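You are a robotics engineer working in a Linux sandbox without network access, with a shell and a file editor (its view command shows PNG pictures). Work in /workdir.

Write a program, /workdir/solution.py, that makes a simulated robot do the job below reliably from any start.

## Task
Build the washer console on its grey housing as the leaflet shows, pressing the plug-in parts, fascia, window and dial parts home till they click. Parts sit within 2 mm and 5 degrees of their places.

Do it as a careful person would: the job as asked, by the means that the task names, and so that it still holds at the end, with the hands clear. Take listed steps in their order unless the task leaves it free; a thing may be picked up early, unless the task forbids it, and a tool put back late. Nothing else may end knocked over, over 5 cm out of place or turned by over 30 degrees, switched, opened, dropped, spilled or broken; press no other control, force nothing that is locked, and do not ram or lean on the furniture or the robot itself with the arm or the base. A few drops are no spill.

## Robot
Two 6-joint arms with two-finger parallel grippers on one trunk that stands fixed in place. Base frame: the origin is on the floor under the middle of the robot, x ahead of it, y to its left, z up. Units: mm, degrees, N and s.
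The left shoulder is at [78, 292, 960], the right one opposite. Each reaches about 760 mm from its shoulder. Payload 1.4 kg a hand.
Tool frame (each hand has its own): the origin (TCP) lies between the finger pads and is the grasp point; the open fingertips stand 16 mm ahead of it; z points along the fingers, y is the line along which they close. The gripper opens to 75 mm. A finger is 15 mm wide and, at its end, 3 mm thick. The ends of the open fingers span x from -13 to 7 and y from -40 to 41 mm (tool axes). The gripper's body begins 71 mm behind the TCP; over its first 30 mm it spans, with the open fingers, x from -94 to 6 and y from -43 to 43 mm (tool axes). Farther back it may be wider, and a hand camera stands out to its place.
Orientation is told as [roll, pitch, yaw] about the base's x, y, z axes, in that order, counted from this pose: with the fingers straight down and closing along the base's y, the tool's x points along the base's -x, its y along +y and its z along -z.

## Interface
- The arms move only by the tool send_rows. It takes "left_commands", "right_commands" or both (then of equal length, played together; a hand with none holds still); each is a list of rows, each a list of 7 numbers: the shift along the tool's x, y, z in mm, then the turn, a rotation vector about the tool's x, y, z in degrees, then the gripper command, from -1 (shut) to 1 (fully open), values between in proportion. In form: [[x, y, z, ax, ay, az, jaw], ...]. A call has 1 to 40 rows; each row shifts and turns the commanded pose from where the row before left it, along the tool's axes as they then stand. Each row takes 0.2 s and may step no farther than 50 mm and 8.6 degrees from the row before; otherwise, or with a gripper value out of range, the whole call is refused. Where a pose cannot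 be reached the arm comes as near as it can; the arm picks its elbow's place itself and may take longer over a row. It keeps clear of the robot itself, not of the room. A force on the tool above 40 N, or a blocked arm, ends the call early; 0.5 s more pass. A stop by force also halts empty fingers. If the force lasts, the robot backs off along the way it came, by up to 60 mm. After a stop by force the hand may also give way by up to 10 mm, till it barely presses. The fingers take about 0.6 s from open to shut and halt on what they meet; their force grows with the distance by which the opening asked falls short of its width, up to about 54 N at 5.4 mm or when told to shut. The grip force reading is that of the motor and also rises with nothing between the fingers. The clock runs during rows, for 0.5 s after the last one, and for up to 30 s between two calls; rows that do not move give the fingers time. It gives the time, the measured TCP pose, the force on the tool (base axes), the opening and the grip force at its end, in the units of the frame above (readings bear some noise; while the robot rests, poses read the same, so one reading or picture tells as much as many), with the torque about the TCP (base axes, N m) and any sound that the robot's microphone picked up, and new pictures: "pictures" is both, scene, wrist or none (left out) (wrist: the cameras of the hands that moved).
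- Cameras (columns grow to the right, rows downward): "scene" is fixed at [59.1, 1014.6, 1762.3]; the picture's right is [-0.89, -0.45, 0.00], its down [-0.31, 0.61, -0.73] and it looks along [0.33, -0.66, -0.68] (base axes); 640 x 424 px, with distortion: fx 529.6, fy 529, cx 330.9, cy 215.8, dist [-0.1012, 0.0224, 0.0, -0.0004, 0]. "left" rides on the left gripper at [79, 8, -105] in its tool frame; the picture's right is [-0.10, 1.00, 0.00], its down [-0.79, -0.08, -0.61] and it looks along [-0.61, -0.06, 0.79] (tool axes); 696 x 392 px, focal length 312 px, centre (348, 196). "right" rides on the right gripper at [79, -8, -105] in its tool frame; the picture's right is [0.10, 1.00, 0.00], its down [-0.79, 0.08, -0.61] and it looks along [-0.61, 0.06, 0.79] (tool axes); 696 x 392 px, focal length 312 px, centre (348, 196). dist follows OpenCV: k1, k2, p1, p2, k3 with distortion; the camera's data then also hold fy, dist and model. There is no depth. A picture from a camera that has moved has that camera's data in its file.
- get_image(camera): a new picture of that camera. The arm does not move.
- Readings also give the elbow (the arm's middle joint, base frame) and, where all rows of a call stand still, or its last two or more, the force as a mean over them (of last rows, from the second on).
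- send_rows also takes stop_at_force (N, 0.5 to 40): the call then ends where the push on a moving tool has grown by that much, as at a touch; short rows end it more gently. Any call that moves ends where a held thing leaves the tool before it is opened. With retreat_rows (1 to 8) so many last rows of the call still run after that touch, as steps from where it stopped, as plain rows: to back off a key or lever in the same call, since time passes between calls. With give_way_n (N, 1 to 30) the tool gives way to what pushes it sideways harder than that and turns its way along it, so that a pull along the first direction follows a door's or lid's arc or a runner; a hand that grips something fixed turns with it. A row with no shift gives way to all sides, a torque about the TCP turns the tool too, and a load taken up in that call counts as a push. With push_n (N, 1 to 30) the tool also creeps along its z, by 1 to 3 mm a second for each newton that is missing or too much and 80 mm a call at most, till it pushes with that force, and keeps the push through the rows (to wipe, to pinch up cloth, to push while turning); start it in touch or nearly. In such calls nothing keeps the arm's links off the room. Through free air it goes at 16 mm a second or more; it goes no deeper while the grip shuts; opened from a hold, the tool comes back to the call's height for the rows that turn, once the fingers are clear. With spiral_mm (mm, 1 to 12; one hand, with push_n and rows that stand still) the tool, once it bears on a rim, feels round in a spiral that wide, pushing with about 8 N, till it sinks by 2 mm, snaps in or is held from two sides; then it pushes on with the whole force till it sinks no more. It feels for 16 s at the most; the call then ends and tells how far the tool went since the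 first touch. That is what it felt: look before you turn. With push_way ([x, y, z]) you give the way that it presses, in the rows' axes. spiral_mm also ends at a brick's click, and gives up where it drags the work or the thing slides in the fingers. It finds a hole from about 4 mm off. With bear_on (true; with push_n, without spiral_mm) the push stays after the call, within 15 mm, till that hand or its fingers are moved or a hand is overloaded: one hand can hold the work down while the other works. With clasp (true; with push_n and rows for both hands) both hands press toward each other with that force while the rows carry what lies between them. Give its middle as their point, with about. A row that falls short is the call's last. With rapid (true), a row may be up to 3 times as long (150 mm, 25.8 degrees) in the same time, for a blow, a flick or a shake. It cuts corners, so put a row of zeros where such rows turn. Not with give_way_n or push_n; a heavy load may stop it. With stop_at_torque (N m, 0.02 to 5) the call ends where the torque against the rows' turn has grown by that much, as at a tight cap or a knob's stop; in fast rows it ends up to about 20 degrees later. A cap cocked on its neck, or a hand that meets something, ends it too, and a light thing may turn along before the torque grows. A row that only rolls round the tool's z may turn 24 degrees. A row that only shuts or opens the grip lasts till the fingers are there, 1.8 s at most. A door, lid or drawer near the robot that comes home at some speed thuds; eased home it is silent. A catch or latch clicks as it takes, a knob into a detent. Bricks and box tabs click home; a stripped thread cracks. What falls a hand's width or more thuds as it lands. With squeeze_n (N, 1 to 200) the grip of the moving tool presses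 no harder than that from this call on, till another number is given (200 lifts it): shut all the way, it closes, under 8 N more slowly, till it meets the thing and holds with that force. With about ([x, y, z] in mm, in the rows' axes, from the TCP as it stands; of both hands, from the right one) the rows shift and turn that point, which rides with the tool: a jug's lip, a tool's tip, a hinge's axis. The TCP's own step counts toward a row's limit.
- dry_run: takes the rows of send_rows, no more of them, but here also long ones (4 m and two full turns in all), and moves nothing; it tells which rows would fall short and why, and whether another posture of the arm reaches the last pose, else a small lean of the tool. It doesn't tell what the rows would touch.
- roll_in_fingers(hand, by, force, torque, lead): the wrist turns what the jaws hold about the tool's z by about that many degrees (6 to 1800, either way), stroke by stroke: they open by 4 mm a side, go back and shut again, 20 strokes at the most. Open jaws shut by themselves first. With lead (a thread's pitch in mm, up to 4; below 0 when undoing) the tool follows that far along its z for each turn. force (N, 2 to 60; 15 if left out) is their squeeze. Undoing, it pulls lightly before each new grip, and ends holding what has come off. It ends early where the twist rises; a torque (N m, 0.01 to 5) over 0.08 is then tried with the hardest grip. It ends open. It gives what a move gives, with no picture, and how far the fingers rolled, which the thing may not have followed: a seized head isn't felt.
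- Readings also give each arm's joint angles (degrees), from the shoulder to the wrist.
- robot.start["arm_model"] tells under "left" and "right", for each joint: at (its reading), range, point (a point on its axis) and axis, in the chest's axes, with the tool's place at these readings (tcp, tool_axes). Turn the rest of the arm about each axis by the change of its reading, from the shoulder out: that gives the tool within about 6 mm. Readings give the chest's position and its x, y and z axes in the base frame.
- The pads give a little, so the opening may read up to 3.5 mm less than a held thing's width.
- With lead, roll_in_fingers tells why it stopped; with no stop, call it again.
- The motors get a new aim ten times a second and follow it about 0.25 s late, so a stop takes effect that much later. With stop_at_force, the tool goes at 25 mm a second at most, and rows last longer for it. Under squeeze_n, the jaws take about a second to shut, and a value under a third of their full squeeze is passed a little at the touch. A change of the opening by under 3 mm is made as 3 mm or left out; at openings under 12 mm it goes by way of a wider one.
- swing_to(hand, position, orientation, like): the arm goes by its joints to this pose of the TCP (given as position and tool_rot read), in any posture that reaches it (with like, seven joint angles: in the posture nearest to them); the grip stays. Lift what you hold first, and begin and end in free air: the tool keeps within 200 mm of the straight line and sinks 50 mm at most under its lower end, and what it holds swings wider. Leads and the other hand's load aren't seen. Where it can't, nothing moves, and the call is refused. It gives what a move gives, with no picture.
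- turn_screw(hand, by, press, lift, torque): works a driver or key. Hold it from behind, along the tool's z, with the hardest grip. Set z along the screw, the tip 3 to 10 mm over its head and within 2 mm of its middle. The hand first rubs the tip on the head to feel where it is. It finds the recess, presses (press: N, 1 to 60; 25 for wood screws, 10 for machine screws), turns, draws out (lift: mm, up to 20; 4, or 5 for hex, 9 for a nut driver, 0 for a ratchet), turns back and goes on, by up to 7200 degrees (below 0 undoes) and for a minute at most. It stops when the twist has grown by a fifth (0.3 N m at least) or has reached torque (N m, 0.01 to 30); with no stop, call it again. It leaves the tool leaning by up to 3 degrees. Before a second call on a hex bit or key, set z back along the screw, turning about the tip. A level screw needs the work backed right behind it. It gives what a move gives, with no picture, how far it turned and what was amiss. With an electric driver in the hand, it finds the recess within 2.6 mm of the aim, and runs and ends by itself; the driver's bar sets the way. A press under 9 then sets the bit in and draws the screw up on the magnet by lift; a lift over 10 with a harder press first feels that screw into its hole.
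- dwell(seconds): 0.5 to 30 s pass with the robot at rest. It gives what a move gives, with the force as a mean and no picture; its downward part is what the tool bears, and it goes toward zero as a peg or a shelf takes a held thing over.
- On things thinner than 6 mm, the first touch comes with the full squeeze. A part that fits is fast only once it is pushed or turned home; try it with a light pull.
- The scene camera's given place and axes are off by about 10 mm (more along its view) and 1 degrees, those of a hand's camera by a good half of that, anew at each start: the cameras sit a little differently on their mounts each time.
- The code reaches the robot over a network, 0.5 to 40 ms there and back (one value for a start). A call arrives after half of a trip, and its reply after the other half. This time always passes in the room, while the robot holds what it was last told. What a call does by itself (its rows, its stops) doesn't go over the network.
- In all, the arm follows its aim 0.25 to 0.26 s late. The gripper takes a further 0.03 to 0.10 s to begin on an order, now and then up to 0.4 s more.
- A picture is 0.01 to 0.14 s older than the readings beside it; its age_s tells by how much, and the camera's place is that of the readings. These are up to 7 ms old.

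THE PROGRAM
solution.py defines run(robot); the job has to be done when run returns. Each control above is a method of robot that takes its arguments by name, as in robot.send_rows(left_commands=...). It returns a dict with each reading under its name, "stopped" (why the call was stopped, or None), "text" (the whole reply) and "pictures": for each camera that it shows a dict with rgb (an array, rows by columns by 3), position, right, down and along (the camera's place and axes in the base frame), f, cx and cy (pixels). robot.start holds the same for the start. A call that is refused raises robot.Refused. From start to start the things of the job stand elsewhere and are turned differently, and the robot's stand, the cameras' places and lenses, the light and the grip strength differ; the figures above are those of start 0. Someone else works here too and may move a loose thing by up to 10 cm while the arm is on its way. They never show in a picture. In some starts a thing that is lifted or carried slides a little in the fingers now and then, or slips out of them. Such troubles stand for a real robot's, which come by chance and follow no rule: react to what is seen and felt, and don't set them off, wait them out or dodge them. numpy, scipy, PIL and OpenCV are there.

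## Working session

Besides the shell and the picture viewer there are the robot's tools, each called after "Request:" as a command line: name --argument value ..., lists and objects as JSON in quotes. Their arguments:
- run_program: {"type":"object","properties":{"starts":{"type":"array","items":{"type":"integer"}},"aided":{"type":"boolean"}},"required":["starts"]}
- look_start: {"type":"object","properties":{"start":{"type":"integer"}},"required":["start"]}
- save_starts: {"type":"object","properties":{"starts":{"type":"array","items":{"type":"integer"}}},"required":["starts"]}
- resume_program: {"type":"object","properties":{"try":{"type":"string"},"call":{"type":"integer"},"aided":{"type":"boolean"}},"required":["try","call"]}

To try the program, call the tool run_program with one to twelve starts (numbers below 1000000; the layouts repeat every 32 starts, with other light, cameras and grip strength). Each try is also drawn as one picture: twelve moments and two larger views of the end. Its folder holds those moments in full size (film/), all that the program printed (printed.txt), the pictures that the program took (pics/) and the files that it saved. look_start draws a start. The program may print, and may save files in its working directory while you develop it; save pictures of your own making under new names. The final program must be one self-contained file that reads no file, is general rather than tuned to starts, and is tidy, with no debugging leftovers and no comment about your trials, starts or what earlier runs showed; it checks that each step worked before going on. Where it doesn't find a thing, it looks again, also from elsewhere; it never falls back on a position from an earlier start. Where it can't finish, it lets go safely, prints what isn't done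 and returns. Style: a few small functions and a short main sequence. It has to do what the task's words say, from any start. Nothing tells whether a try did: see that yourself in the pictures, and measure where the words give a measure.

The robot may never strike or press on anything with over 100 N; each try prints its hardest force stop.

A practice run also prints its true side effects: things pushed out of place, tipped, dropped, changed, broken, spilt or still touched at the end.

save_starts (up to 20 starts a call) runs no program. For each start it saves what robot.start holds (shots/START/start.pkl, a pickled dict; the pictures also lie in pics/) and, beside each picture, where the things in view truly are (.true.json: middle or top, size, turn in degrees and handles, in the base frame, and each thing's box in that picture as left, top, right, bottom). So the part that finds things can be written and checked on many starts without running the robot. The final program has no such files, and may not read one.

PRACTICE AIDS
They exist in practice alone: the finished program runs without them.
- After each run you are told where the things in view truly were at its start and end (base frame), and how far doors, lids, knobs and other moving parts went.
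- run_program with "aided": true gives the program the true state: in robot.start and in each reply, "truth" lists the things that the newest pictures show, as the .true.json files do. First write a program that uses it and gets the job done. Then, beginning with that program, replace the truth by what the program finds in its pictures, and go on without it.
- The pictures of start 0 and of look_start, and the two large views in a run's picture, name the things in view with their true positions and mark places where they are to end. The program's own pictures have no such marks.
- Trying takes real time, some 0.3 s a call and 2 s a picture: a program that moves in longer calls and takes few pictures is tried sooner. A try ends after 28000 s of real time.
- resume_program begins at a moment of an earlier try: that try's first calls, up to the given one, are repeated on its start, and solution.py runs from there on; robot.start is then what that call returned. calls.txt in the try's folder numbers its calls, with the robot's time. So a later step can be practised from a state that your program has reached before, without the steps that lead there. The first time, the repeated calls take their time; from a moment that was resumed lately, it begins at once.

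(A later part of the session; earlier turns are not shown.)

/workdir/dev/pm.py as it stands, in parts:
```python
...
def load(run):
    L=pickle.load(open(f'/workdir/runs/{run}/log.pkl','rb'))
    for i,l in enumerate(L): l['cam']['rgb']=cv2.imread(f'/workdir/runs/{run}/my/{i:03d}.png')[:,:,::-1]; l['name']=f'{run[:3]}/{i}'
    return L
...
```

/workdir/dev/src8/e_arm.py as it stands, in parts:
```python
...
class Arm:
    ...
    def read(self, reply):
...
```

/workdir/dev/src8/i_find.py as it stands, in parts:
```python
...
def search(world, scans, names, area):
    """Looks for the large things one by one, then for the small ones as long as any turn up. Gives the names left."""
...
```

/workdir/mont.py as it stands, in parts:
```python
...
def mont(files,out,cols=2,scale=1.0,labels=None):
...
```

```bash
cd /workdir; python3 - <<'E'
import glob,os,numpy as np
P=sorted((int(os.path.basename(f).split('_')[0]),os.path.basename(f).split('_')[1][0]) for f in glob.glob('runs/069_start165/pics/*.png'))
print(P[-6:])
C=[l.split() for l in open('runs/069_start165/calls.txt')]
t=np.array([float(c[1]) for c in C]); d=np.diff(np.r_[0,t])
best=[]
for off in range(-300,300):
    s=sum(1 for n,_ in P if 2150<n<2400 and 0<=n-off-1<len(C) and C[n-off-1][3]=='send_rows' and 0.65<d[n-off-1]<0.95)
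    best.append((s,off))
print(sorted(best)[-3:], sum(1 for n,_ in P if 2150<n<2400))
off=sorted(best)[-1][1]
pm=dict(P)
for i in range(2186-off,2300-off):
    print(f"{i+off}:{d[i-1]:.1f}{'D' if C[i-1][3][0]=='d' else ''}{'['+pm[i+off]+']' if i+off in pm else ''}",end=' ')
E
```

```text
[(2444, 'r'), (2448, 'r'), (2451, 'r'), (2454, 'r'), (2457, 'r'), (2460, 'r')]
[(27, 271), (32, 81), (33, 82)] 63
2186:6.5[r] 2187:0.7 2188:2.8 2189:0.2D 2190:7.7[r] 2191:0.7 2192:1.0D 2193:0.0D 2194:0.2D 2195:0.0D 2196:4.3[r] 2197:0.7 2198:3.7 2199:1.3 2200:1.2[r] 2201:0.7 2202:0.7D 2203:8.1 2204:0.8D 2205:7.2[r] 2206:0.7[l] 2207:0.7 2208:8.0 2209:2.2[r] 2210:0.7[l] 2211:0.7 2212:3.8[r] 2213:0.7[l] 2214:0.8 2215:1.3D 2216:7.2 2217:1.7 2218:1.5 2219:1.1 2220:1.5 2221:2.9 2222:1.1 2223:2.7 2224:1.2 2225:1.5 2226:1.5 2227:0.3D 2228:3.5[r] 2229:0.8 2230:1.0D 2231:6.4 2232:6.1[r] 2233:0.7 2234:0.6D 2235:7.4[r] 2236:0.7 2237:4.0 2238:0.1D 2239:2.8[r] 2240:0.7 2241:4.5 2242:2.1[r] 2243:0.7 2244:3.5 2245:2.0 2246:1.6 2247:1.1 2248:1.5 2249:1.1 2250:0.9 2251:3.0 2252:1.3 2253:0.5D 2254:2.5[r] 2255:0.7 2256:1.0D 2257:6.4 2258:6.1 2259:0.7[r] 2260:0.6D 2261:6.1 2262:0.8[r] 2263:3.5 2264:0.2D 2265:7.6 2266:0.7[r] 2267:1.3D 2268:0.0D 2269:0.1D 2270:0.1D 2271:4.3 2272:0.7[r] 2273:4.5 2274:1.9 2275:1.9 2276:1.6 2277:1.3 2278:0.7[r] 2279:1.0D 2280:2.8 2281:0.7D 2282:5.9 2283:0.7[r] 2284:0.8[l] 2285:4.5[r] 2286:0.7[l] 2287:9.3 2288:1.9 2289:1.5 2290:1.6 2291:0.2D 2292:5.9 2293:0.2D 2294:3.5 2295:3.1 2296:3.2 2297:0.7[r] 2298:1.2[r] 2299:3.8 
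```

```bash
cd /workdir; python3 - <<'E'
import cv2,json,numpy as np,sys
sys.path.insert(0,'/workdir'); from mont import mont
def crop(n,side,p,half,S=440):
    f=f'runs/069_start165/pics/{n}_{side}.png'; c=json.load(open(f[:-4]+'.json')); v=np.array(p)-c['position']; z=v@c['along']; x,y=c['cx']+c['f']*(v@c['right'])/z,c['cy']+c['f']*(v@c['down'])/z
    h=half*312/z; s=S/2/h; im=(255*(cv2.imread(f)/255)**.7).astype(np.uint8)
    return cv2.warpAffine(im,np.array([[s,0,(h-x)*s],[0,s,(h-y)*s]]),(S,S),flags=cv2.INTER_CUBIC)
L=[(2284,'left',(541,-108,835),40),(2283,'right',(541,-108,835),35),(2262,'right',(541,-108,805),30),(2213,'left',(541,-108,808),35),(2212,'right',(541,-108,805),30),(2209,'right',(541,-108,805),30)]
mont([crop(*a) for a in L],'v/a.png',3,1,[str(a[0]) for a in L])
E
for r in runs/06[56]_start1*; do echo $r; grep -n -i -E "click|snap" $r/log.txt | tail -4 | cut -c1-170; done 2>/dev/null | head -60
```

```text
runs/065_start128
runs/065_start129
runs/065_start130
runs/065_start131
runs/066_start132
runs/066_start133
runs/066_start134
runs/066_start135
```

View /workdir/v/a.png

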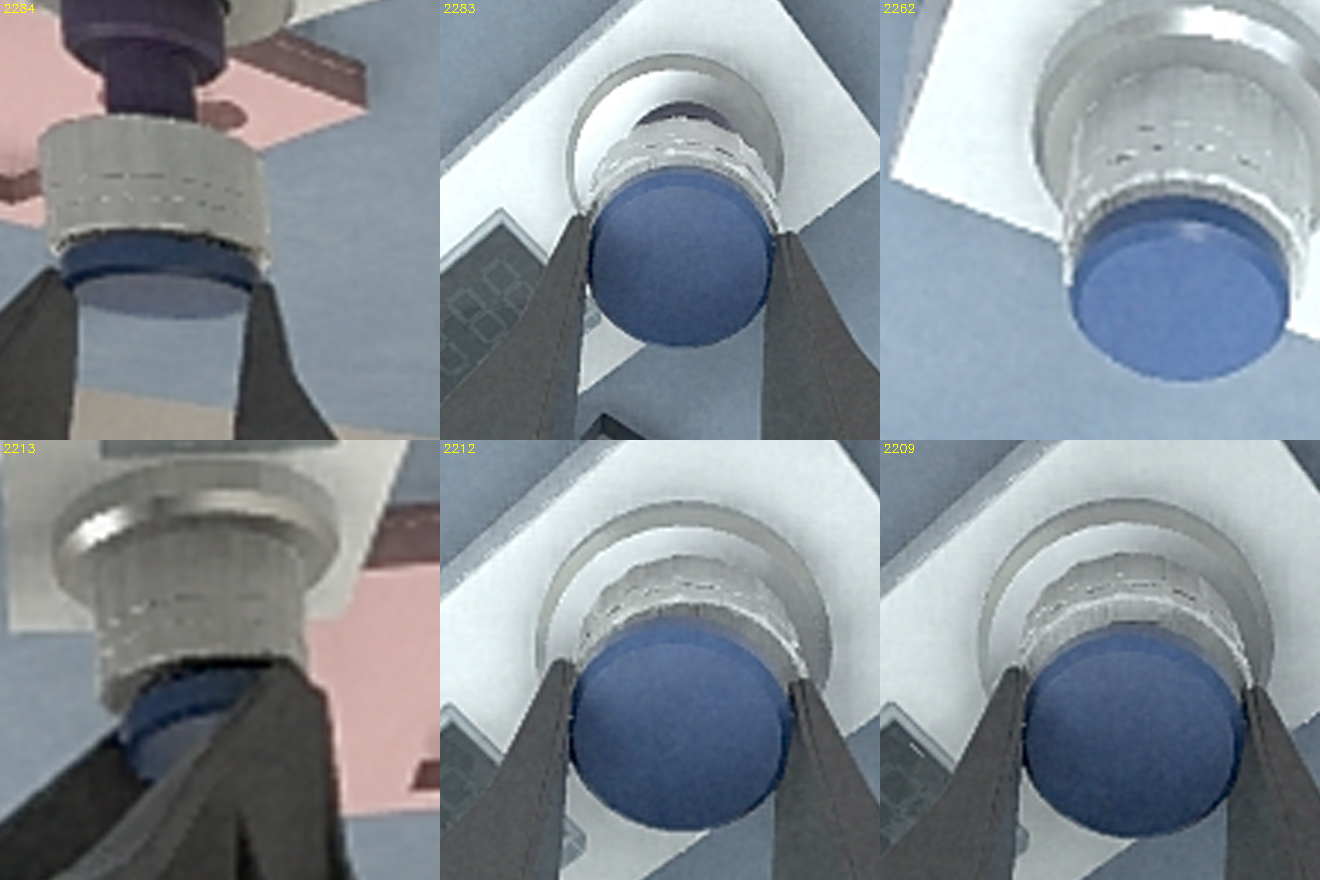

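```bash
cd /workdir; grep -n "clicks" src/*.py | grep -v "^src/k_work" ; ls runs/*/log.txt | wc -l; grep -h -o -i -E "heard.{0,60}" runs/0[456]*/log.txt | sort | uniq -c | sort -rn | head; grep -c -i "poke" runs/0[56]*/log.txt | grep -v ":0" | head -30; grep -n "class World" -A28 src/*.py; cat dev/build.sh
```

```text
src/c_parts.py:168:# The leaflet's steps: the part, what takes it, its place there, and where it is pressed till it clicks.
src/e_arm.py:74:        self.view, self.clicks, self.drift = None, 0, np.eye(4)
src/e_arm.py:127:            self.clicks += any(sound in str(self.reply.get("heard")) for sound in ("click", "snap"))
src/e_arm.py:196:        """Presses harder and harder till something clicks, and lets up softly. Gives whether it clicked."""
src/e_arm.py:197:        clicks = self.clicks
src/e_arm.py:201:                if self.clicks > clicks:
src/e_arm.py:204:        return self.clicks > clicks
94
runs/050_start108/log.txt:1
runs/050_start110/log.txt:1
runs/053_start112/log.txt:1
runs/054_start25/log.txt:2
runs/056_start120/log.txt:1
runs/058_start117/log.txt:3
runs/058_start121/log.txt:1
runs/058_start123/log.txt:1
runs/059_start125/log.txt:1
runs/061_start12/log.txt:3
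runs/061_start2/log.txt:7
runs/061_start26/log.txt:2
runs/061_start7/log.txt:1
src/g_see.py:9:class World:
src/g_see.py-10-    """The arms, the things, and where the table has been seen bare."""
src/g_see.py-11-
src/g_see.py-12-    def __init__(self, robot):
src/g_see.py-13-        self.arms = [Arm(robot, side) for side in ("left", "right")]
src/g_see.py-14-        self.things, self.table, self.bare = [], np.zeros(CELLS, bool), np.zeros(CELLS, bool)
src/g_see.py-15-
src/g_see.py-16-    def other(self, arm):
src/g_see.py-17-        return self.arms[arm is self.arms[0]]
src/g_see.py-18-
src/g_see.py-19-    def named(self, name):
src/g_see.py-20-        return [thing for thing in self.things if thing.name == name]
src/g_see.py-21-
src/g_see.py-22-    def relief(self, without):
src/g_see.py-23-        return Relief([thing for thing in self.things if thing is not without])
src/g_see.py-24-
src/g_see.py-25-    def group(self, thing):
src/g_see.py-26-        """A thing and all that is built onto it."""
src/g_see.py-27-        return [thing] + [each for part in self.things if part.host is thing for each in self.group(part)]
src/g_see.py-28-
src/g_see.py-29-    def freedom(self, thing):
src/g_see.py-30-        """How a thing may differ from what is known of it."""
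src/g_see.py-31-        for arm in self.arms:
src/g_see.py-32-            if arm.held is thing:
src/g_see.py-33-                return Free([thing], GRIP_DOUBT, arm.tool())
src/g_see.py-34-        seated = np.r_[0.3, 0.3, 0.4, np.full(3, 10 / thing.kind.radius)]
src/g_see.py-35-        return Free(self.group(thing), seated if thing.host else lying_doubt(thing), shift(*thing.middle()))
src/g_see.py-36-
src/g_see.py-37-
#!/bin/bash
# build.sh            final program;  build.sh t   with tracing;  build.sh t CHECKPOINT [steps]  resume
cd /workdir; cat src/[a-z]_*.py > solution.py
[ -n "$1" ] && cat dev/trace.py >> solution.py
[ -n "$2" ] && echo "RESUME='$(realpath $2)'; UPTO=${3:-99}" >> solution.py
python3 -c "import ast;ast.parse(open('solution.py').read())"; wc -l solution.py
```

```bash
cd /workdir; cat dev/trace.py | head -120; grep -h -i -A6 "poke" runs/058_start1*/log.txt runs/061_start2/log.txt | cut -c1-150 | head -90
```

```text
# ======================= dev only: logging, overlays, checkpoints
import os,pickle,time,resource
T0=time.time()
def angle(a, b): return np.degrees(np.arccos(np.clip(np.dot(a, b), -1, 1)))
def wrap(degrees): return (degrees + 180) % 360 - 180
Arm.force=property(lambda a:np.array(a.reply[a.side+'_contact_force']) if hasattr(a,'reply') else np.zeros(3))
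np.set_printoptions(precision=1,suppress=True,linewidth=200)
CALLS=[0]; SHOT=[0]
LOG=open('log.txt','w'); NOTES=[]
def P(*a): print(f'{CALLS[0]:4d}',*[f'{x:.2f}' if isinstance(x,(float,np.floating)) else x for x in a],flush=True,file=LOG)
class Spy:
    def __init__(s,robot): s.r=robot; s.start=robot.start; s.Refused=robot.Refused; s.truth=None
    def __getattr__(s,k):
        f=getattr(s.r,k)
        def g(**kw):
            CALLS[0]+=1; r=f(**kw)
            if k=='get_image': s.truth=r.get('truth')
            if k!='dry_run' and (r.get('heard') or r.get('stopped')): P('   #',r.get('heard') or '',r.get('stopped') or '')
            if k!='dry_run' and 'out of reach' in r.get('text',''): P('   #',[l for l in r['text'].split('\n') if 'out of reach' in l])
            if k=='dry_run' and 'short' in r['text']: WHY.append(r['text'][r['text'].find('('):][:75])
            return r
        return g
def draw(view,outs,s=2,g=0.7):
    im=cv2.resize((255*(view.rgb.clip(0,255)/255)**g).astype(np.uint8)[:,:,::-1].copy(),None,fx=s,fy=s,interpolation=cv2.INTER_CUBIC)
    for o in outs:
        if not len(o.local): continue
        o.measure(2); m=o.misses()[0]; at=o.pixels()[0]
        for (x,y),w,e in zip((at+.5)*s-.5,o.weight,m):
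            cv2.circle(im,(int(round(x*8)),int(round(y*8))),8,(0,255,0) if w>.2 and abs(e)<.8 else (0,0,255),-1,cv2.LINE_AA,3)
    return im
def wrap_fn(name,after=None,before=None,cls=None):
    f=getattr(cls,name) if cls else globals()[name]
    def g(*a,**k):
        b=before(*a,**k) if before else None
        r=f(*a,**k)
        if after: after(r,b,*a,**k)
        return r
    setattr(cls,name,g) if cls else globals().__setitem__(name,g)
def _obs(outs,b,world,arms,*x):
    os.makedirs('my',exist_ok=True)
    for i,a in enumerate(arms): cv2.imwrite(f'my/{CALLS[0]-len(arms)+1+i:04d}.jpg',draw(a.view,[o for o in outs if o.view is a.view]),[1,80])
    for i,a in enumerate(arms): cv2.imwrite(f'my/{CALLS[0]-len(arms)+1+i:04d}r.jpg',a.view.raw['rgb'][:,:,::-1],[1,95])
    pickle.dump(dict(state(world),views=[(a.side,{k:v for k,v in a.view.raw.items() if k in('f','cx','cy')},a.view.pose,a.view.width) for a in arms]),open(f'my/{CALLS[0]:04d}.pkl','wb'))
    P('      obs',*[f'{x.side[0]} drift {untwist(inv(x.tool_at(x.q,x.play))@x.tool())}'+(f' sup {support(outs,x.held):.2f}' if x.held else '') for x in arms])
wrap_fn('observe',_obs)
wrap_fn('__init__',lambda r,b,v,pic,*a:setattr(v,'raw',pic),cls=View)
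def state(world):
    return dict(n=CALLS[0],things=[(t.name,t.pose,world.things.index(t.host) if t.host else None) for t in world.things],
      arms=[{k:(world.things.index(v) if k=='held' and v else v) for k,v in a.__dict__.items() if k not in('robot','reply','view')} for a in world.arms])
def checkpoint(world,tag):
    st=dict(state(world),bare=np.packbits(world.bare),table=np.packbits(world.table))
    pickle.dump(st,open(f'cp_{st["n"]}.pkl','wb')); P('CHECKPOINT',tag,f'cpu {time.process_time():.0f} real {time.time()-T0:.0f} mem {resource.getrusage(0).ru_maxrss//1024}')
def restore(robot,path):
    st=pickle.load(open(path,'rb')); CALLS[0]=st['n']; w=World.__new__(World)
    w.things=[Thing(n,p,None,n in st.get('fallen',())) for n,p,h in st['things']]; w.bare,w.table=(np.unpackbits(st[k])[:CELLS.prod()].reshape(CELLS).astype(bool) for k in('bare','table'))
    for t,(n,p,h) in zip(w.things,st['things']): t.host=None if h is None else w.things[h]
    w.arms=[]
    for d in st['arms']:
        a=Arm.__new__(Arm); a.__dict__.update(d); a.robot=robot; a.gripped=d.get('gripped',0); a.held=None if d['held'] is None else w.things[d['held']]; w.arms.append(a)
    return w
def where(t): return f'{t.name} {t.middle().round()} yaw {heading(t.pose[:3,0]):.0f} tilt {angle(t.pose[:3,2],UP):.0f}'
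def _tr(self,*a): Exception.__init__(self,*a); NOTES.append(f'{CALLS[0]} {a[0]}') if 'clear way' not in a[0] else 0; P('TROUBLE',*a,*(WHY if 'clear way' in a[0] or 'reach' in a[0] else []))
Trouble.__init__=_tr
wrap_fn('survey',lambda r,b,w:(P('SURVEY unknown',unknown(w),*[where(t) for t in w.things if t.name in('housing','board','fascia')]),checkpoint(w,'survey')))
wrap_fn('install',lambda r,b,w,name,*a:checkpoint(w,'DONE '+name))
wrap_fn('sweep',lambda r,b,w:P('SWEEP',len(r)))
LAST={}
wrap_fn('refined',lambda r,b,s,t,*a,**k:LAST.__setitem__(t.pose.tobytes(),r))
def _fa(r,b,w,t):
    P('  found',where(t),f'moved {length(t.middle()-apply(b,t.kind.middle)):.1f} {angle(b[:3,2],t.pose[:3,2]):.0f} best {max(LAST.values()):.2f}')
wrap_fn('find_again',_fa,lambda w,t:(LAST.clear(),t.pose.copy())[1])
wrap_fn('drag',lambda r,b,w,p,a,t,pull:NOTES.append(f'drag {p.name}'),lambda w,p,a,t,pull:P('DRAG',p.name,a.side,pull,f'lean {lean(t):.0f} roll {t[2,1]:.2f}',apply(t,(0,0,16))-p.middle()))
wrap_fn('next_move',lambda m,b,w,part,goal:P('MOVE none') if not m else P('MOVE',part.name,m.arm.side,f'w {m.width:.0f} cost {m.cost:.1f}','final' if m.final else f'via {m.put[:2,3].round()} tilt {angle(m.put[:3,2],UP):.0f}',f'leans {lean(m.pick@m.grasp):.0f} {lean(m.put@m.grasp):.0f}'))
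wrap_fn('take',lambda r,b,w,part,m:P('  taken w',m.arm.width,'in hand',untwist(m.arm.in_hand@m.grasp)))
wrap_fn('explained',lambda r,b,*a:LAST.__setitem__('e',0) or globals().__setitem__('EXPL',r))
wrap_fn('support',lambda r,b,o,t=None:t and globals().__setitem__('SUP',r))
_check_there=check_there
def check_there(w,a,t):
    b=t.middle(); globals().update(SUP=-1.,EXPL=-1.)
    try: _check_there(w,a,t)
    finally: P('    there edges',SUP,'share',EXPL,'moved',t.middle()-b)
wrap_fn('check_load',lambda r,b,w,e:P('    load',untwist(e[0].in_hand@inv(b)),'sup',support(r,e[0].held),'base',support(r,topmost(w,w.named('housing')[0])),'w',e[0].width),lambda w,e:e[0].in_hand.copy())
wrap_fn('call_watcher',lambda r,b,w,a,pl:P('    watcher',(r[1].tool()@r[1].mount)[:3,3]-pl[:3,3] if len(r)>1 else None))
wrap_fn('line_up',lambda r,b,w,e,pl,x:P('    lined',untwist(inv(pl())@e[0].held.pose)))
_misfit=misfit
def misfit(part,place):
    import sys
    r=_misfit(part,place); c=sys._getframe(1).f_code.co_name
    if c!='check_load' and r[0]<12: P('    misfit',c,r,untwist(inv(place)@part.pose))
    return r
wrap_fn('best_guess',lambda r,b,w,arms,t,g,*a:P('    guess',r,untwist(inv(g[0])@t.pose)))
wrap_fn('pressing',before=lambda a,pose,pt,f:P(f'      press {f}',(a.tool()-pose)[:3,3],a.force),cls=Arm)
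wrap_fn('press',lambda r,b,a,*x:P('    PRESS',r),cls=Arm)
wrap_fn('poke',lambda r,b,w,p,pt:(P('  POKED',r),NOTES.append(f'poke {p.name} {r}')))
wrap_fn('glide',lambda r,b,a,p:P('      glide',a.side[0],(a.told-a.aim)[:3,3],a.force) if length((a.told-a.aim)[:3,3])>12 or length(a.force)>7 else 0,cls=Arm)
wrap_fn('grip',lambda r,b,a,w,**k:P('    shut',a.width) if not w else 0,cls=Arm)
wrap_fn('recover',lambda r,b,w:P('  recovered'))
wrap_fn('put_aside',before=lambda w,a:P('  put aside',a.held.name))
WHY=[]
wrap_fn('route',lambda r,b,a,rel,*st:WHY.append('route' if r else 'none'))
wrap_fn('clear_route',before=lambda w,a,p,*x:(WHY.clear(),WHY.extend([a.tool()[:3,3].round(),p[:3,3].round(),w.other(a).tool()[:3,3].round()])))
_run=run
RESUME=None
def run(robot):
    spy=Spy(robot)
    try: _run(spy) if not RESUME else _resume(spy)
    finally: print(f'cpu {time.process_time():.0f} real {time.time()-T0:.0f} mem {resource.getrusage(0).ru_maxrss//1024};','; '.join(NOTES)[-700:])
def _resume(spy):
    w=restore(spy,RESUME)
    for step in STEPS[sum(t.host is not None for t in w.things):][:UPTO]: install(w,*step)
    for a in w.arms: park(w,a)
1187   POKED True
1187 CHECKPOINT DONE window cpu 494 real 1926 mem 623
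1192       obs r drift [-0.2  0.8 -0.2 -0.2  0.2  0.1]
1196       obs r drift [ 0.8 -0.5  1.5 -0.3 -0.1 -0.1]
1200       obs r drift [-0.5  0.1  1.3  0.2 -0.1 -0.1]
1200   found bezel [ 433. -246.  745.] yaw -36 tilt 0 moved 1.6 1 best 0.49
1200 MOVE bezel right w 45 cost 0.1 final leans 25 25
--
1278   POKED True
1278 CHECKPOINT DONE bezel cpu 531 real 2074 mem 623
1281       obs r drift [-0.6  0.3 -1.5  0.  -0.2 -0. ]
1284       obs r drift [ 0.2  0.2 -0.6 -0.   0.1  0. ]
1287       obs r drift [-1.  -0.2 -0.6  0.1 -0.2 -0.1]
1287   found knob [ 719. -204.  749.] yaw -10 tilt 1 moved 1.0 0 best 0.67
1287 MOVE knob right w 34 cost 0.5 final leans 46 45
--
1421   POKED True
1421 CHECKPOINT DONE cap cpu 586 real 2294 mem 623
--
1760   POKED True
1760 CHECKPOINT DONE cap cpu 757 real 2909 mem 654
--
1496   POKED True
1496 CHECKPOINT DONE cap cpu 586 real 2317 mem 635
--
2085   POKED False
2089       obs r drift [ 1.1 -0.1  0.9 -0.  -0.1 -0.1]
2093       obs r drift [-0.5  0.6  0.4  0.  -0.2 -0.1]
2096       obs r drift [-0.9 -1.6  0.   0.2  0.1 -0.1]
2096   found window [ 431. -100.  778.] yaw -88 tilt 0 moved 0.4 1 best 0.51
2096 MOVE window right w 58 cost 0.1 final leans 0 0
2100       obs r drift [-0.5  0.1  1.   0.2 -0.  -0.1]
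--
2164   POKED False
2167       obs r drift [ 0.4 -1.1  0.3  0.   0.2 -0.1]
2171       obs r drift [ 0.3  0.5  0.6 -0.  -0.1 -0.1]
2175       obs r drift [ 0.7 -0.2  0.6 -0.1 -0.1 -0.1]
2175   found window [430. -99. 778.] yaw -88 tilt 1 moved 0.3 1 best 0.59
2175 MOVE window right w 34 cost 0.4 final leans 15 15
2179       obs r drift [ 0.2 -0.8  0.5 -0.2  0.  -0. ]
--
2246   POKED False
2249       obs r drift [ 1.2 -0.9 -0.   0.   0.1 -0.1]
2253       obs r drift [-0.4  0.3  0.3 -0.  -0.1 -0.1]
2257       obs r drift [ 0.8 -0.   0.8 -0.1 -0.  -0.1]
2257   found window [431. -99. 778.] yaw -89 tilt 1 moved 0.2 0 best 0.51
2257 MOVE window right w 58 cost 0.4 final leans 16 15
2262       obs r drift [-0.8 -0.3  0.9  0.1 -0.1 -0.1]
--
2329   POKED False
2332       obs r drift [ 0.6 -0.8  0.2  0.1  0.1 -0.1]
2336       obs r drift [-0.1  0.2  0.4 -0.1 -0.1 -0.1]
2340       obs r drift [ 0.7  0.1  0.4 -0.1 -0.1 -0. ]
2340   found window [430. -99. 778.] yaw -88 tilt 1 moved 0.3 0 best 0.58
2340 MOVE window right w 34 cost 0.4 final leans 10 10
2345       obs r drift [-0.7  1.   0.3  0.2  0.2 -0. ]
--
2475   POKED False
2478       obs r drift [ 0.8 -1.4  0.8 -0.2  0.2 -0.1]
2482       obs r drift [-0.6  0.4  1.1  0.   0.1 -0.1]
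2486       obs r drift [ 0.9  0.1  0.9  0.  -0.1 -0. ]
2486   found window [ 429. -101.  778.] yaw -89 tilt 1 moved 0.5 0 best 0.60
2486 MOVE window left w 34 cost 0.5 final leans 19 20
2492       obs l drift [-0.2  0.7  0.6 -0.1  0.1 -0. ]
--
2558   POKED False
2558 LOST window the window lies in its seat but has not clicked
2561   recovered
2564       obs r drift [ 1.1  0.2  1.8  0.1 -0.  -0. ]
2568       obs r drift [ 0.1 -0.2  2.4  0.1  0.  -0. ]
2571       obs r drift [ 0.  -0.7  1.3  0.3 -0.1 -0.1]
2571   found bezel [ 319. -256.  745.] yaw -0 tilt 0 moved 2.8 0 best 0.41
--
2929   POKED True
2929 CHECKPOINT DONE cap cpu 971 real 3589 mem 693
```

```bash
cd /workdir; grep -h "   #" runs/0[456]*/log.txt | sed 's/^ *[0-9]* *# *//' | cut -c1-70 | sed 's/[0-9.]\+/N/g' | sort | uniq -c | sort -rn | head -14; python3 - <<'E'
import glob,re,collections
n=0
for f in sorted(glob.glob('/workdir/runs/0[456]*/log.txt')):
    L=open(f).read().split('\n')
    for i,l in enumerate(L):
        if '#' in l and ('click' in l or 'snap' in l):
            n+=1
            nxt=[x for x in L[i+1:i+12] if 'CHECKPOINT' in x or 'PRESS' in x]
            if 'press' not in L[i-1] or not nxt:
                print(f.split('/')[-2],'|',L[i-1][:60].strip(),'|',l[:70].strip(),'|',(nxt or [L[i+1]])[0][:50].strip())
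print(n)
E
grep -n -B14 "POKED" runs/061_start2/log.txt | sed -n 1,34p | cut -c1-130
```

```text
    282 snap 
      8 stopped in row N (left hand): the held thing left the tool; the comma
      6 stopped in row N (left hand): the held thing left the tool; the comman
      4 stopped in row N (right hand): the held thing left the tool; the comma
      4 snap stopped in row N (left hand): the arm was blocked; the commanded 
      3 stopped in row N (left hand): the arm was blocked (hand on something o
      2 stopped in row N (right hand): the held thing left the tool; the comm
      2 stopped in row N (left hand): the arm was blocked; the commanded pose 
      2 stopped in row N (left hand): the arm was blocked (hand on something 
      2 snap stopped in row N (right hand): the arm was blocked; the commanded
      2 pop 
      2 ['left hand out of reach, approached as far as the arm can: row N (row
      1 stopped in row N (right hand): the force on the tool passed its limit 
      1 stopped in row N (right hand): the arm was blocked; the commanded pose
288
1088-2072       obs r drift [-0.8  0.2  0.7  0.1 -0.  -0.1]
1089-2076       obs r drift [-1.  -0.2  0.6  0.1 -0.1 -0.1]
1090-2077       press 8 [0.2 0.7 5.5] [-1.  -0.4  1.5]
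1091-2078       press 14 [ 0.1 -0.   3.4] [-0.3  0.7  8.3]
1092-2079       press 19 [-0.3 -0.2  2.3] [ 1.9  0.9 13.4]
1093-2080       press 24 [-0.6 -0.2  1.3] [ 1.5  1.7 18.6]
1094-2081       press 28 [-1.7 -0.8 -0.7] [ 1.3  0.6 22.7]
1095-2082       press 31 [-3.  -1.4 -2.3] [ 2.2  1.  26.7]
1096-2083       press 9.299999999999999 [-2.9 -1.7 -3.7] [ 0.4 -0.3 28.3]
1097-2083       press 4.6499999999999995 [-2.9 -1.7 -3.7] [ 0.4 -0.3 28.3]
1098-2083       press 1.55 [-2.9 -1.7 -3.7] [ 0.4 -0.3 28.3]
1099-2083       press 0.31 [-2.9 -1.7 -3.7] [ 0.4 -0.3 28.3]
1100-2083       press 0 [-2.9 -1.7 -3.7] [ 0.4 -0.3 28.3]
1101-2084     PRESS False
1102:2085   POKED False
--
1140-2151       obs r drift [-0.6  0.3  0.8  0.  -0.1 -0.1]
1141-2155       obs r drift [-1.2  0.4  0.9  0.1 -0.1 -0.1]
1142-2156       press 8 [0.3 0.5 5.6] [ 0.  -0.2  3.2]
1143-2157       press 14 [-0.3 -0.2  3.4] [ 1.   0.6 11. ]
1144-2158       press 19 [-1.3 -0.4  2.3] [-0.8  0.  13.7]
1145-2159       press 24 [-1.4 -0.5  1. ] [ 1.4  1.4 19.1]
1146-2160       press 28 [-3.8 -1.5 -1.1] [ 1.9  0.9 22.1]
1147-2161       press 31 [-3.9 -1.8 -2.3] [ 1.8  1.6 27. ]
1148-2162       press 9.299999999999999 [-4.5 -1.9 -4.6] [ 0.9  1.8 28.7]
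1149-2162       press 4.6499999999999995 [-4.5 -1.9 -4.6] [ 0.9  1.8 28.7]
1150-2162       press 1.55 [-4.5 -1.9 -4.6] [ 0.9  1.8 28.7]
1151-2162       press 0.31 [-4.5 -1.9 -4.6] [ 0.9  1.8 28.7]
1152-2162       press 0 [-4.5 -1.9 -4.6] [ 0.9  1.8 28.7]
1153-2163     PRESS False
1154:2164   POKED False
--
1192-2233       obs r drift [-0.6  0.3  0.8  0.  -0.  -0.1]
1193-2237       obs r drift [-1.3 -0.   1.   0.  -0.  -0.1]
```

```bash
cd /workdir; grep -l "# pop" runs/*/log.txt; for f in $(grep -l "# pop" runs/*/log.txt | tail -2); do echo == $f; grep -v "obs \|press [0-9.]*9999\|press 1.55\|press 0" $f | grep -B38 -A6 "# pop" | cut -c1-140; done | head -130
```

```text
runs/037_start66/log.txt
runs/037_start70/log.txt
runs/054_start23/log.txt
runs/056_start122/log.txt
== runs/054_start23/log.txt
2608     load [ 0.1  0.   0.9  0.4 -0.6 -0. ] sup 0.41 base 0.80 w 32.40
2612     lined [-0.6  0.9 -0.  -0.1  0.1  0. ]
2615     misfit is_in_mouth [0.4 2.3] [-0.2  0.3  2.1  0.5 -0.1  0.1]
2617       press 8 [0.1 0.3 2.1] [0.2 0.2 2.7]
2618       press 14 [-0.2  0.3  0.6] [-0.1  1.   8.5]
2619    # snap 
2619       press 4.2 [-0.5  0.  -1.5] [ 1.3  0.2 14.6]
2619       press 2.1 [-0.5  0.  -1.5] [ 1.3  0.2 14.6]
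2620     PRESS True
2623 CHECKPOINT DONE knob cpu 852 real 3414 mem 637
2633   found cap [ 575. -384.  745.] yaw 0 tilt 0 moved 2.0 1 best 0.37
2633 MOVE cap right w 29 cost 0.1 final leans 0 0
2637     there edges 0.50 share 0.91 moved [-0.4 -1.3  0. ]
2643     there edges 0.40 share 0.82 moved [-0.4 -0.4  0. ]
2645     shut 28.40
2647   taken w 28.40 in hand [-1.6  0.1 -0.5 -0.1 -2.6 -0.3]
2649 DROP cap row 8 of 28 at [ 516. -299.  795.] tilt 3
2650 TROUBLE the cap has slipped out
2652 TROUBLE the cap has slipped out
2654   recovered
2664   found cap [ 530. -324.  745.] yaw -1 tilt 0 moved 28.9 3 best 0.44
2674   found cap [ 530. -324.  745.] yaw -1 tilt 1 moved 0.4 0 best 0.40
2674 MOVE cap right w 29 cost 0.0 final leans 1 1
2679     there edges 0.63 share 0.95 moved [-1.2  1.   0. ]
2687     there edges 0.49 share 0.92 moved [0.1 0.3 0. ]
2691     shut 28.80
2693   taken w 28.80 in hand [-2.9  0.1  0.3  0.4 -1.2 -0.2]
2697     watcher [ 63.9 233.3 124. ]
2699     guess 0.40 [ 0.1  0.  -0.1  0.1 -0.3  0. ]
2699     load [-0.   0.   0.1  0.6  0.1  0. ] sup 0.39 base 0.79 w 28.80
2703     lined [-0.   0.2 -0.2 -0.2  0.3 -0.1]
2706     misfit is_in_mouth [1.3 1.9] [ 1.   0.9  1.8  0.4 -0.5  0.1]
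2708       press 8 [ 1.  -0.6  1.8] [-0.8  0.3  0.8]
2709       press 14 [ 0.6 -0.5 -0.8] [0.  1.1 6.7]
2710       press 19 [ 0.8 -0.7 -2.1] [ 0.8  1.  11.2]
2711    # snap 
2711       press 5.7 [ 0.8 -1.1 -4. ] [ 1.   1.  15.8]
2711       press 2.85 [ 0.8 -1.1 -4. ] [ 1.   1.  15.8]
2712    # pop 
2712     PRESS True
2715 CHECKPOINT DONE cap cpu 876 real 3537 mem 637
== runs/056_start122/log.txt
1276     load [-1.5 -0.2  2.6 -0.9 -2.3 -0.1] sup 0.57 base 0.80 w 42.90
1280     lined [0.6 1.3 0.6 0.3 0.4 0.3]
1283     misfit is_in_mouth [0.2 1.2] [-0.1  0.2  1.1  0.5  0.1  0. ]
1285       press 8 [-0.  -0.   1.1] [-0.5 -1.1  0. ]
1286       press 14 [-1.9  0.5 -1.5] [-1.7 -1.3  6.9]
1287       press 19 [-3.8  1.2 -3. ] [ 1.  -0.2 13.5]
1288    # snap 
1288       press 5.7 [-3.7  1.6 -4.8] [-0.3  0.8 16.9]
1288       press 2.85 [-3.7  1.6 -4.8] [-0.3  0.8 16.9]
1289     PRESS True
1292 CHECKPOINT DONE bezel cpu 552 real 2122 mem 643
1301   found knob [ 782. -227.  749.] yaw -12 tilt 1 moved 1.0 0 best 0.64
1301 MOVE none
1301 DRAG knob right [-69.6  -7.    0. ] lean 65 roll -0.78 [24.4  3.4 15. ]
1305     there edges 0.39 share 0.90 moved [ 0.4  1.  -0. ]
1307     there edges 0.36 share 0.87 moved [-0.1 -0.3  0. ]
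1308       press 1 [ 0.6 -0.2  0.7] [-0.9  0.1  0.6]
1308       press 2.5 [ 0.6 -0.2  0.7] [-0.9  0.1  0.6]
1308       press 2.5 [10.5  0.8  0.7] [-0.9  0.1  0.6]
1308       press 2.5 [20.5  1.8  0.7] [-0.9  0.1  0.6]
1308       press 2.5 [30.4  2.8  0.7] [-0.9  0.1  0.6]
1308       press 2.5 [40.4  3.8  0.7] [-0.9  0.1  0.6]
1308       press 2.5 [50.3  4.8  0.7] [-0.9  0.1  0.6]
1308       press 2.5 [60.3  5.9  0.7] [-0.9  0.1  0.6]
1308       press 2.5 [70.2  6.9  0.7] [-0.9  0.1  0.6]
1308       press 1 [70.2  6.9  0.7] [-0.9  0.1  0.6]
1320   found knob [ 720. -234.  749.] yaw 0 tilt 0 moved 7.1 1 best 0.50
1320 MOVE knob right w 34 cost 0.4 final leans 45 45
1324     there edges 0.40 share 0.88 moved [ 0.9 -0.3 -0. ]
1331     there edges 0.43 share 0.88 moved [ 0.7 -0.9  0. ]
1334     shut 32.70
1336   taken w 32.70 in hand [ 1.6  0.1 -0.3  0.1 -0.8 -0. ]
1340     watcher [-207.1  120.   127.1]
1342     guess 0.46 [-0.  -0.   0.  -0.1  0.   0. ]
1342     load [ 0.   0.2 -0.5  0.1  2.4 -0.2] sup 0.48 base 0.84 w 32.70
1345     lined [-0.3 -0.6  1.1 -1.2 -0.1  0.2]
1348     misfit is_in_mouth [0.9 9.7] [ 0.9 -0.2  9.3  1.1  0.5 -0.2]
1350       press 8 [ 1.  -0.6  9.2] [-0.7 -0.8  3.2]
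1351    # pop 
1351       press 14 [-0.  -2.9  0.2] [-0.5 -0.6  9.8]
1352    # snap 
1352       press 4.2 [-0.3 -3.5 -1.3] [-1.3 -1.1 15.6]
1352       press 2.1 [-0.3 -3.5 -1.3] [-1.3 -1.1 15.6]
1353     PRESS True
1356 CHECKPOINT DONE knob cpu 578 real 2240 mem 643
```

```bash
cd /workdir; python3 - <<'E'
import glob,re,collections
D=collections.defaultdict(list)
for f in sorted(glob.glob('/workdir/runs/0[3456]*/log.txt')):
    L=open(f).read().split('\n'); cur=None; last=None
    for i,l in enumerate(L):
        m=re.search(r'(MOVE|found) (\w+)',l)
        if m: cur=m[2]
        m=re.search(r'press (\d+) ',l)
        if m and int(m[1])>0: last=int(m[1])
        if '# snap' in l: D[cur].append(last)
        if 'PRESS False' in l: D[cur].append('F')
for k,v in D.items(): print(k,collections.Counter(v))
E
```

```text
relay Counter({19: 38, 14: 20, 'F': 7, 24: 6, 28: 4, 31: 2})
capacitor Counter({14: 21, 19: 8, 28: 3, 24: 1, 31: 1})
buzzer Counter({14: 18, 19: 10, 'F': 4, 24: 1, 8: 1, 28: 1, 31: 1})
display Counter({19: 23, 24: 10, 'F': 5})
rotor Counter({19: 27, 14: 6})
fascia Counter({24: 22, 28: 7})
window Counter({'F': 21, 24: 18, 19: 9})
bezel Counter({19: 19, 'F': 8, 24: 5, 31: 1, 14: 1})
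knob Counter({19: 19, 14: 5, 8: 1})
cap Counter({14: 21, 'F': 10, 19: 2, 24: 1, 8: 1})
```

```bash
cd /workdir; for f in runs/037_start66/log.txt runs/037_start70/log.txt; do echo == $f; grep -v "obs \|press [0-9.]*9999\|press 1.55\|press 0" $f | grep -B12 -A8 "# pop" | cut -c1-130; done | head -100; tail -22 runs/056_start122/log.txt | grep -v obs | cut -c1-120; grep -h "^ *[0-9]* *#" runs/*/log.txt | sed 's/^ *[0-9]* *# *//; s/stopped.*//; s/\[.left.*//; s/\[.right.*//' | sort | uniq -c
```

```text
== runs/037_start66/log.txt
1255     there edges 0.48 share 0.93 moved [-0.3 -0.4  0. ]
1261   taken w 28.80 in hand [-1.5  0.  -0.3 -0.1 -1.  -0.4]
1265     watcher [ 74.8 290.  154.4]
1267     guess 0.45 [ 0.  0. -0. -0.  0. -0.]
1267     load [-0.2  0.   0.2 -0.   0.  -0. ] sup 0.45 base 0.70 w 28.80
1271     lined [0.6 0.3 1.5 0.2 0.  0.1]
1274     misfit fit_in [0.3 2.4] [-0.2  0.2  2.4  0.4 -0.1 -0.3]
1276       press 8 [-0.2  0.   2.4] [-0.1  0.7  1.9]
1277       press 14 [-1.4  1.2  0.3] [-0.5 -0.5  8. ]
1278       press 19 [-1.7  1.7 -1. ] [-0.3  0.8 13.8]
1279       press 24 [-2.6  1.8 -2.2] [-0.4 -0.4 16.9]
1280    # snap 
1281    # pop 
1281     PRESS True
1284 CHECKPOINT DONE cap cpu 464 real 1675 mem 633
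== runs/037_start70/log.txt
1081 CHECKPOINT DONE window cpu 409 real 1439 mem 622
1090   found bezel [ 260. -370.  744.] yaw 8 tilt 3 moved 1.3 1 best 0.32
1090 MOVE bezel right w 45 final leans 3 0
1095     there edges 0.39 share 0.79 moved [ 1.3 -0.9  0. ]
1101     there edges 0.32 share 0.73 moved [-0.8 -1.2  0. ]
1105   taken w 42.90 in hand [ 0.5 -0.3 -0.3  0.  -4.3  0.1]
1110     watcher [-208.6  120.4  123.8]
1112     guess 0.26 [ 0.1 -0.2 -0.2 -0.6  0.2  0. ]
1112     load [-0.6  0.1  2.5 -0.1 -4.1 -0. ] sup 0.27 base 0.54 w 42.90
1119     lined [ 0.6 -0.5  0.1 -0.3 -0.6  0.2]
1120    #  stopped in row 10 (right hand): the held thing left the tool; the commanded pose is now the measured one
1120 TROUBLE stopped in row 10 (right hand): the held thing left the tool; the commanded pose is now the measured one
1123    # pop 
1123   put aside bezel
1129     guess 0.36 [ 0.9 -3.8 -8.3 -7.8 -0.1 -0.3]
1130     load [ 0.4 -0.5  8.8 -1.3  8.   0.3] sup 0.43 base 0.00 w 6.60
1138   recovered
1174    #  stopped in row 3 (right hand): the force on the tool passed its limit at 40 N (the readings are from after the stop); t
1174 TROUBLE stopped in row 3 (right hand): the force on the tool passed its limit at 40 N (the readings are from after the stop);
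1216 SWEEP 18
1379     shut 28.40
1381   taken w 28.40 in hand [-1.1  0.2  0.7 -0.1 -2.2 -0.1]
1385     watcher [-120.3  209.8  118.2]
1387     guess 0.24 [-0.2 -0.1 -0.1 -0.6 -0.   0.1]
1387     load [-0.3  0.3 -0.1 -0.   1.9 -0.2] sup 0.24 base 0.79 w 28.40
1391     lined [-0.5 -0.8 -6.3 -2.   0.3  0.1]
1394     misfit is_in_mouth [ 0.8 -1.5] [ 0.2  0.8 -1.7  1.5 -0.3  0. ]
1396       press 8 [ 0.2  0.  -1.9] [-0.3 -0.8  0.1]
1397       press 14 [-1.1 -1.  -4.1] [0.5 1.2 5.4]
1398       press 19 [-2.5 -2.4 -6. ] [ 0.  -0.1 11.1]
1399    # snap 
1399       press 5.7 [-1.8 -2.3 -7.4] [-0.3  0.  17.3]
1399       press 2.85 [-1.8 -2.3 -7.4] [-0.3  0.  17.3]
1399       press 0.9500000000000001 [-1.8 -2.3 -7.4] [-0.3  0.  17.3]
1399       press 0.19 [-1.8 -2.3 -7.4] [-0.3  0.  17.3]
1399       press 0 [-1.8 -2.3 -7.4] [-0.3  0.  17.3]
1400     PRESS True
1403 CHECKPOINT DONE cap cpu 595 real 2323 mem 643
     37 
      4 pop 
    334 snap 
```

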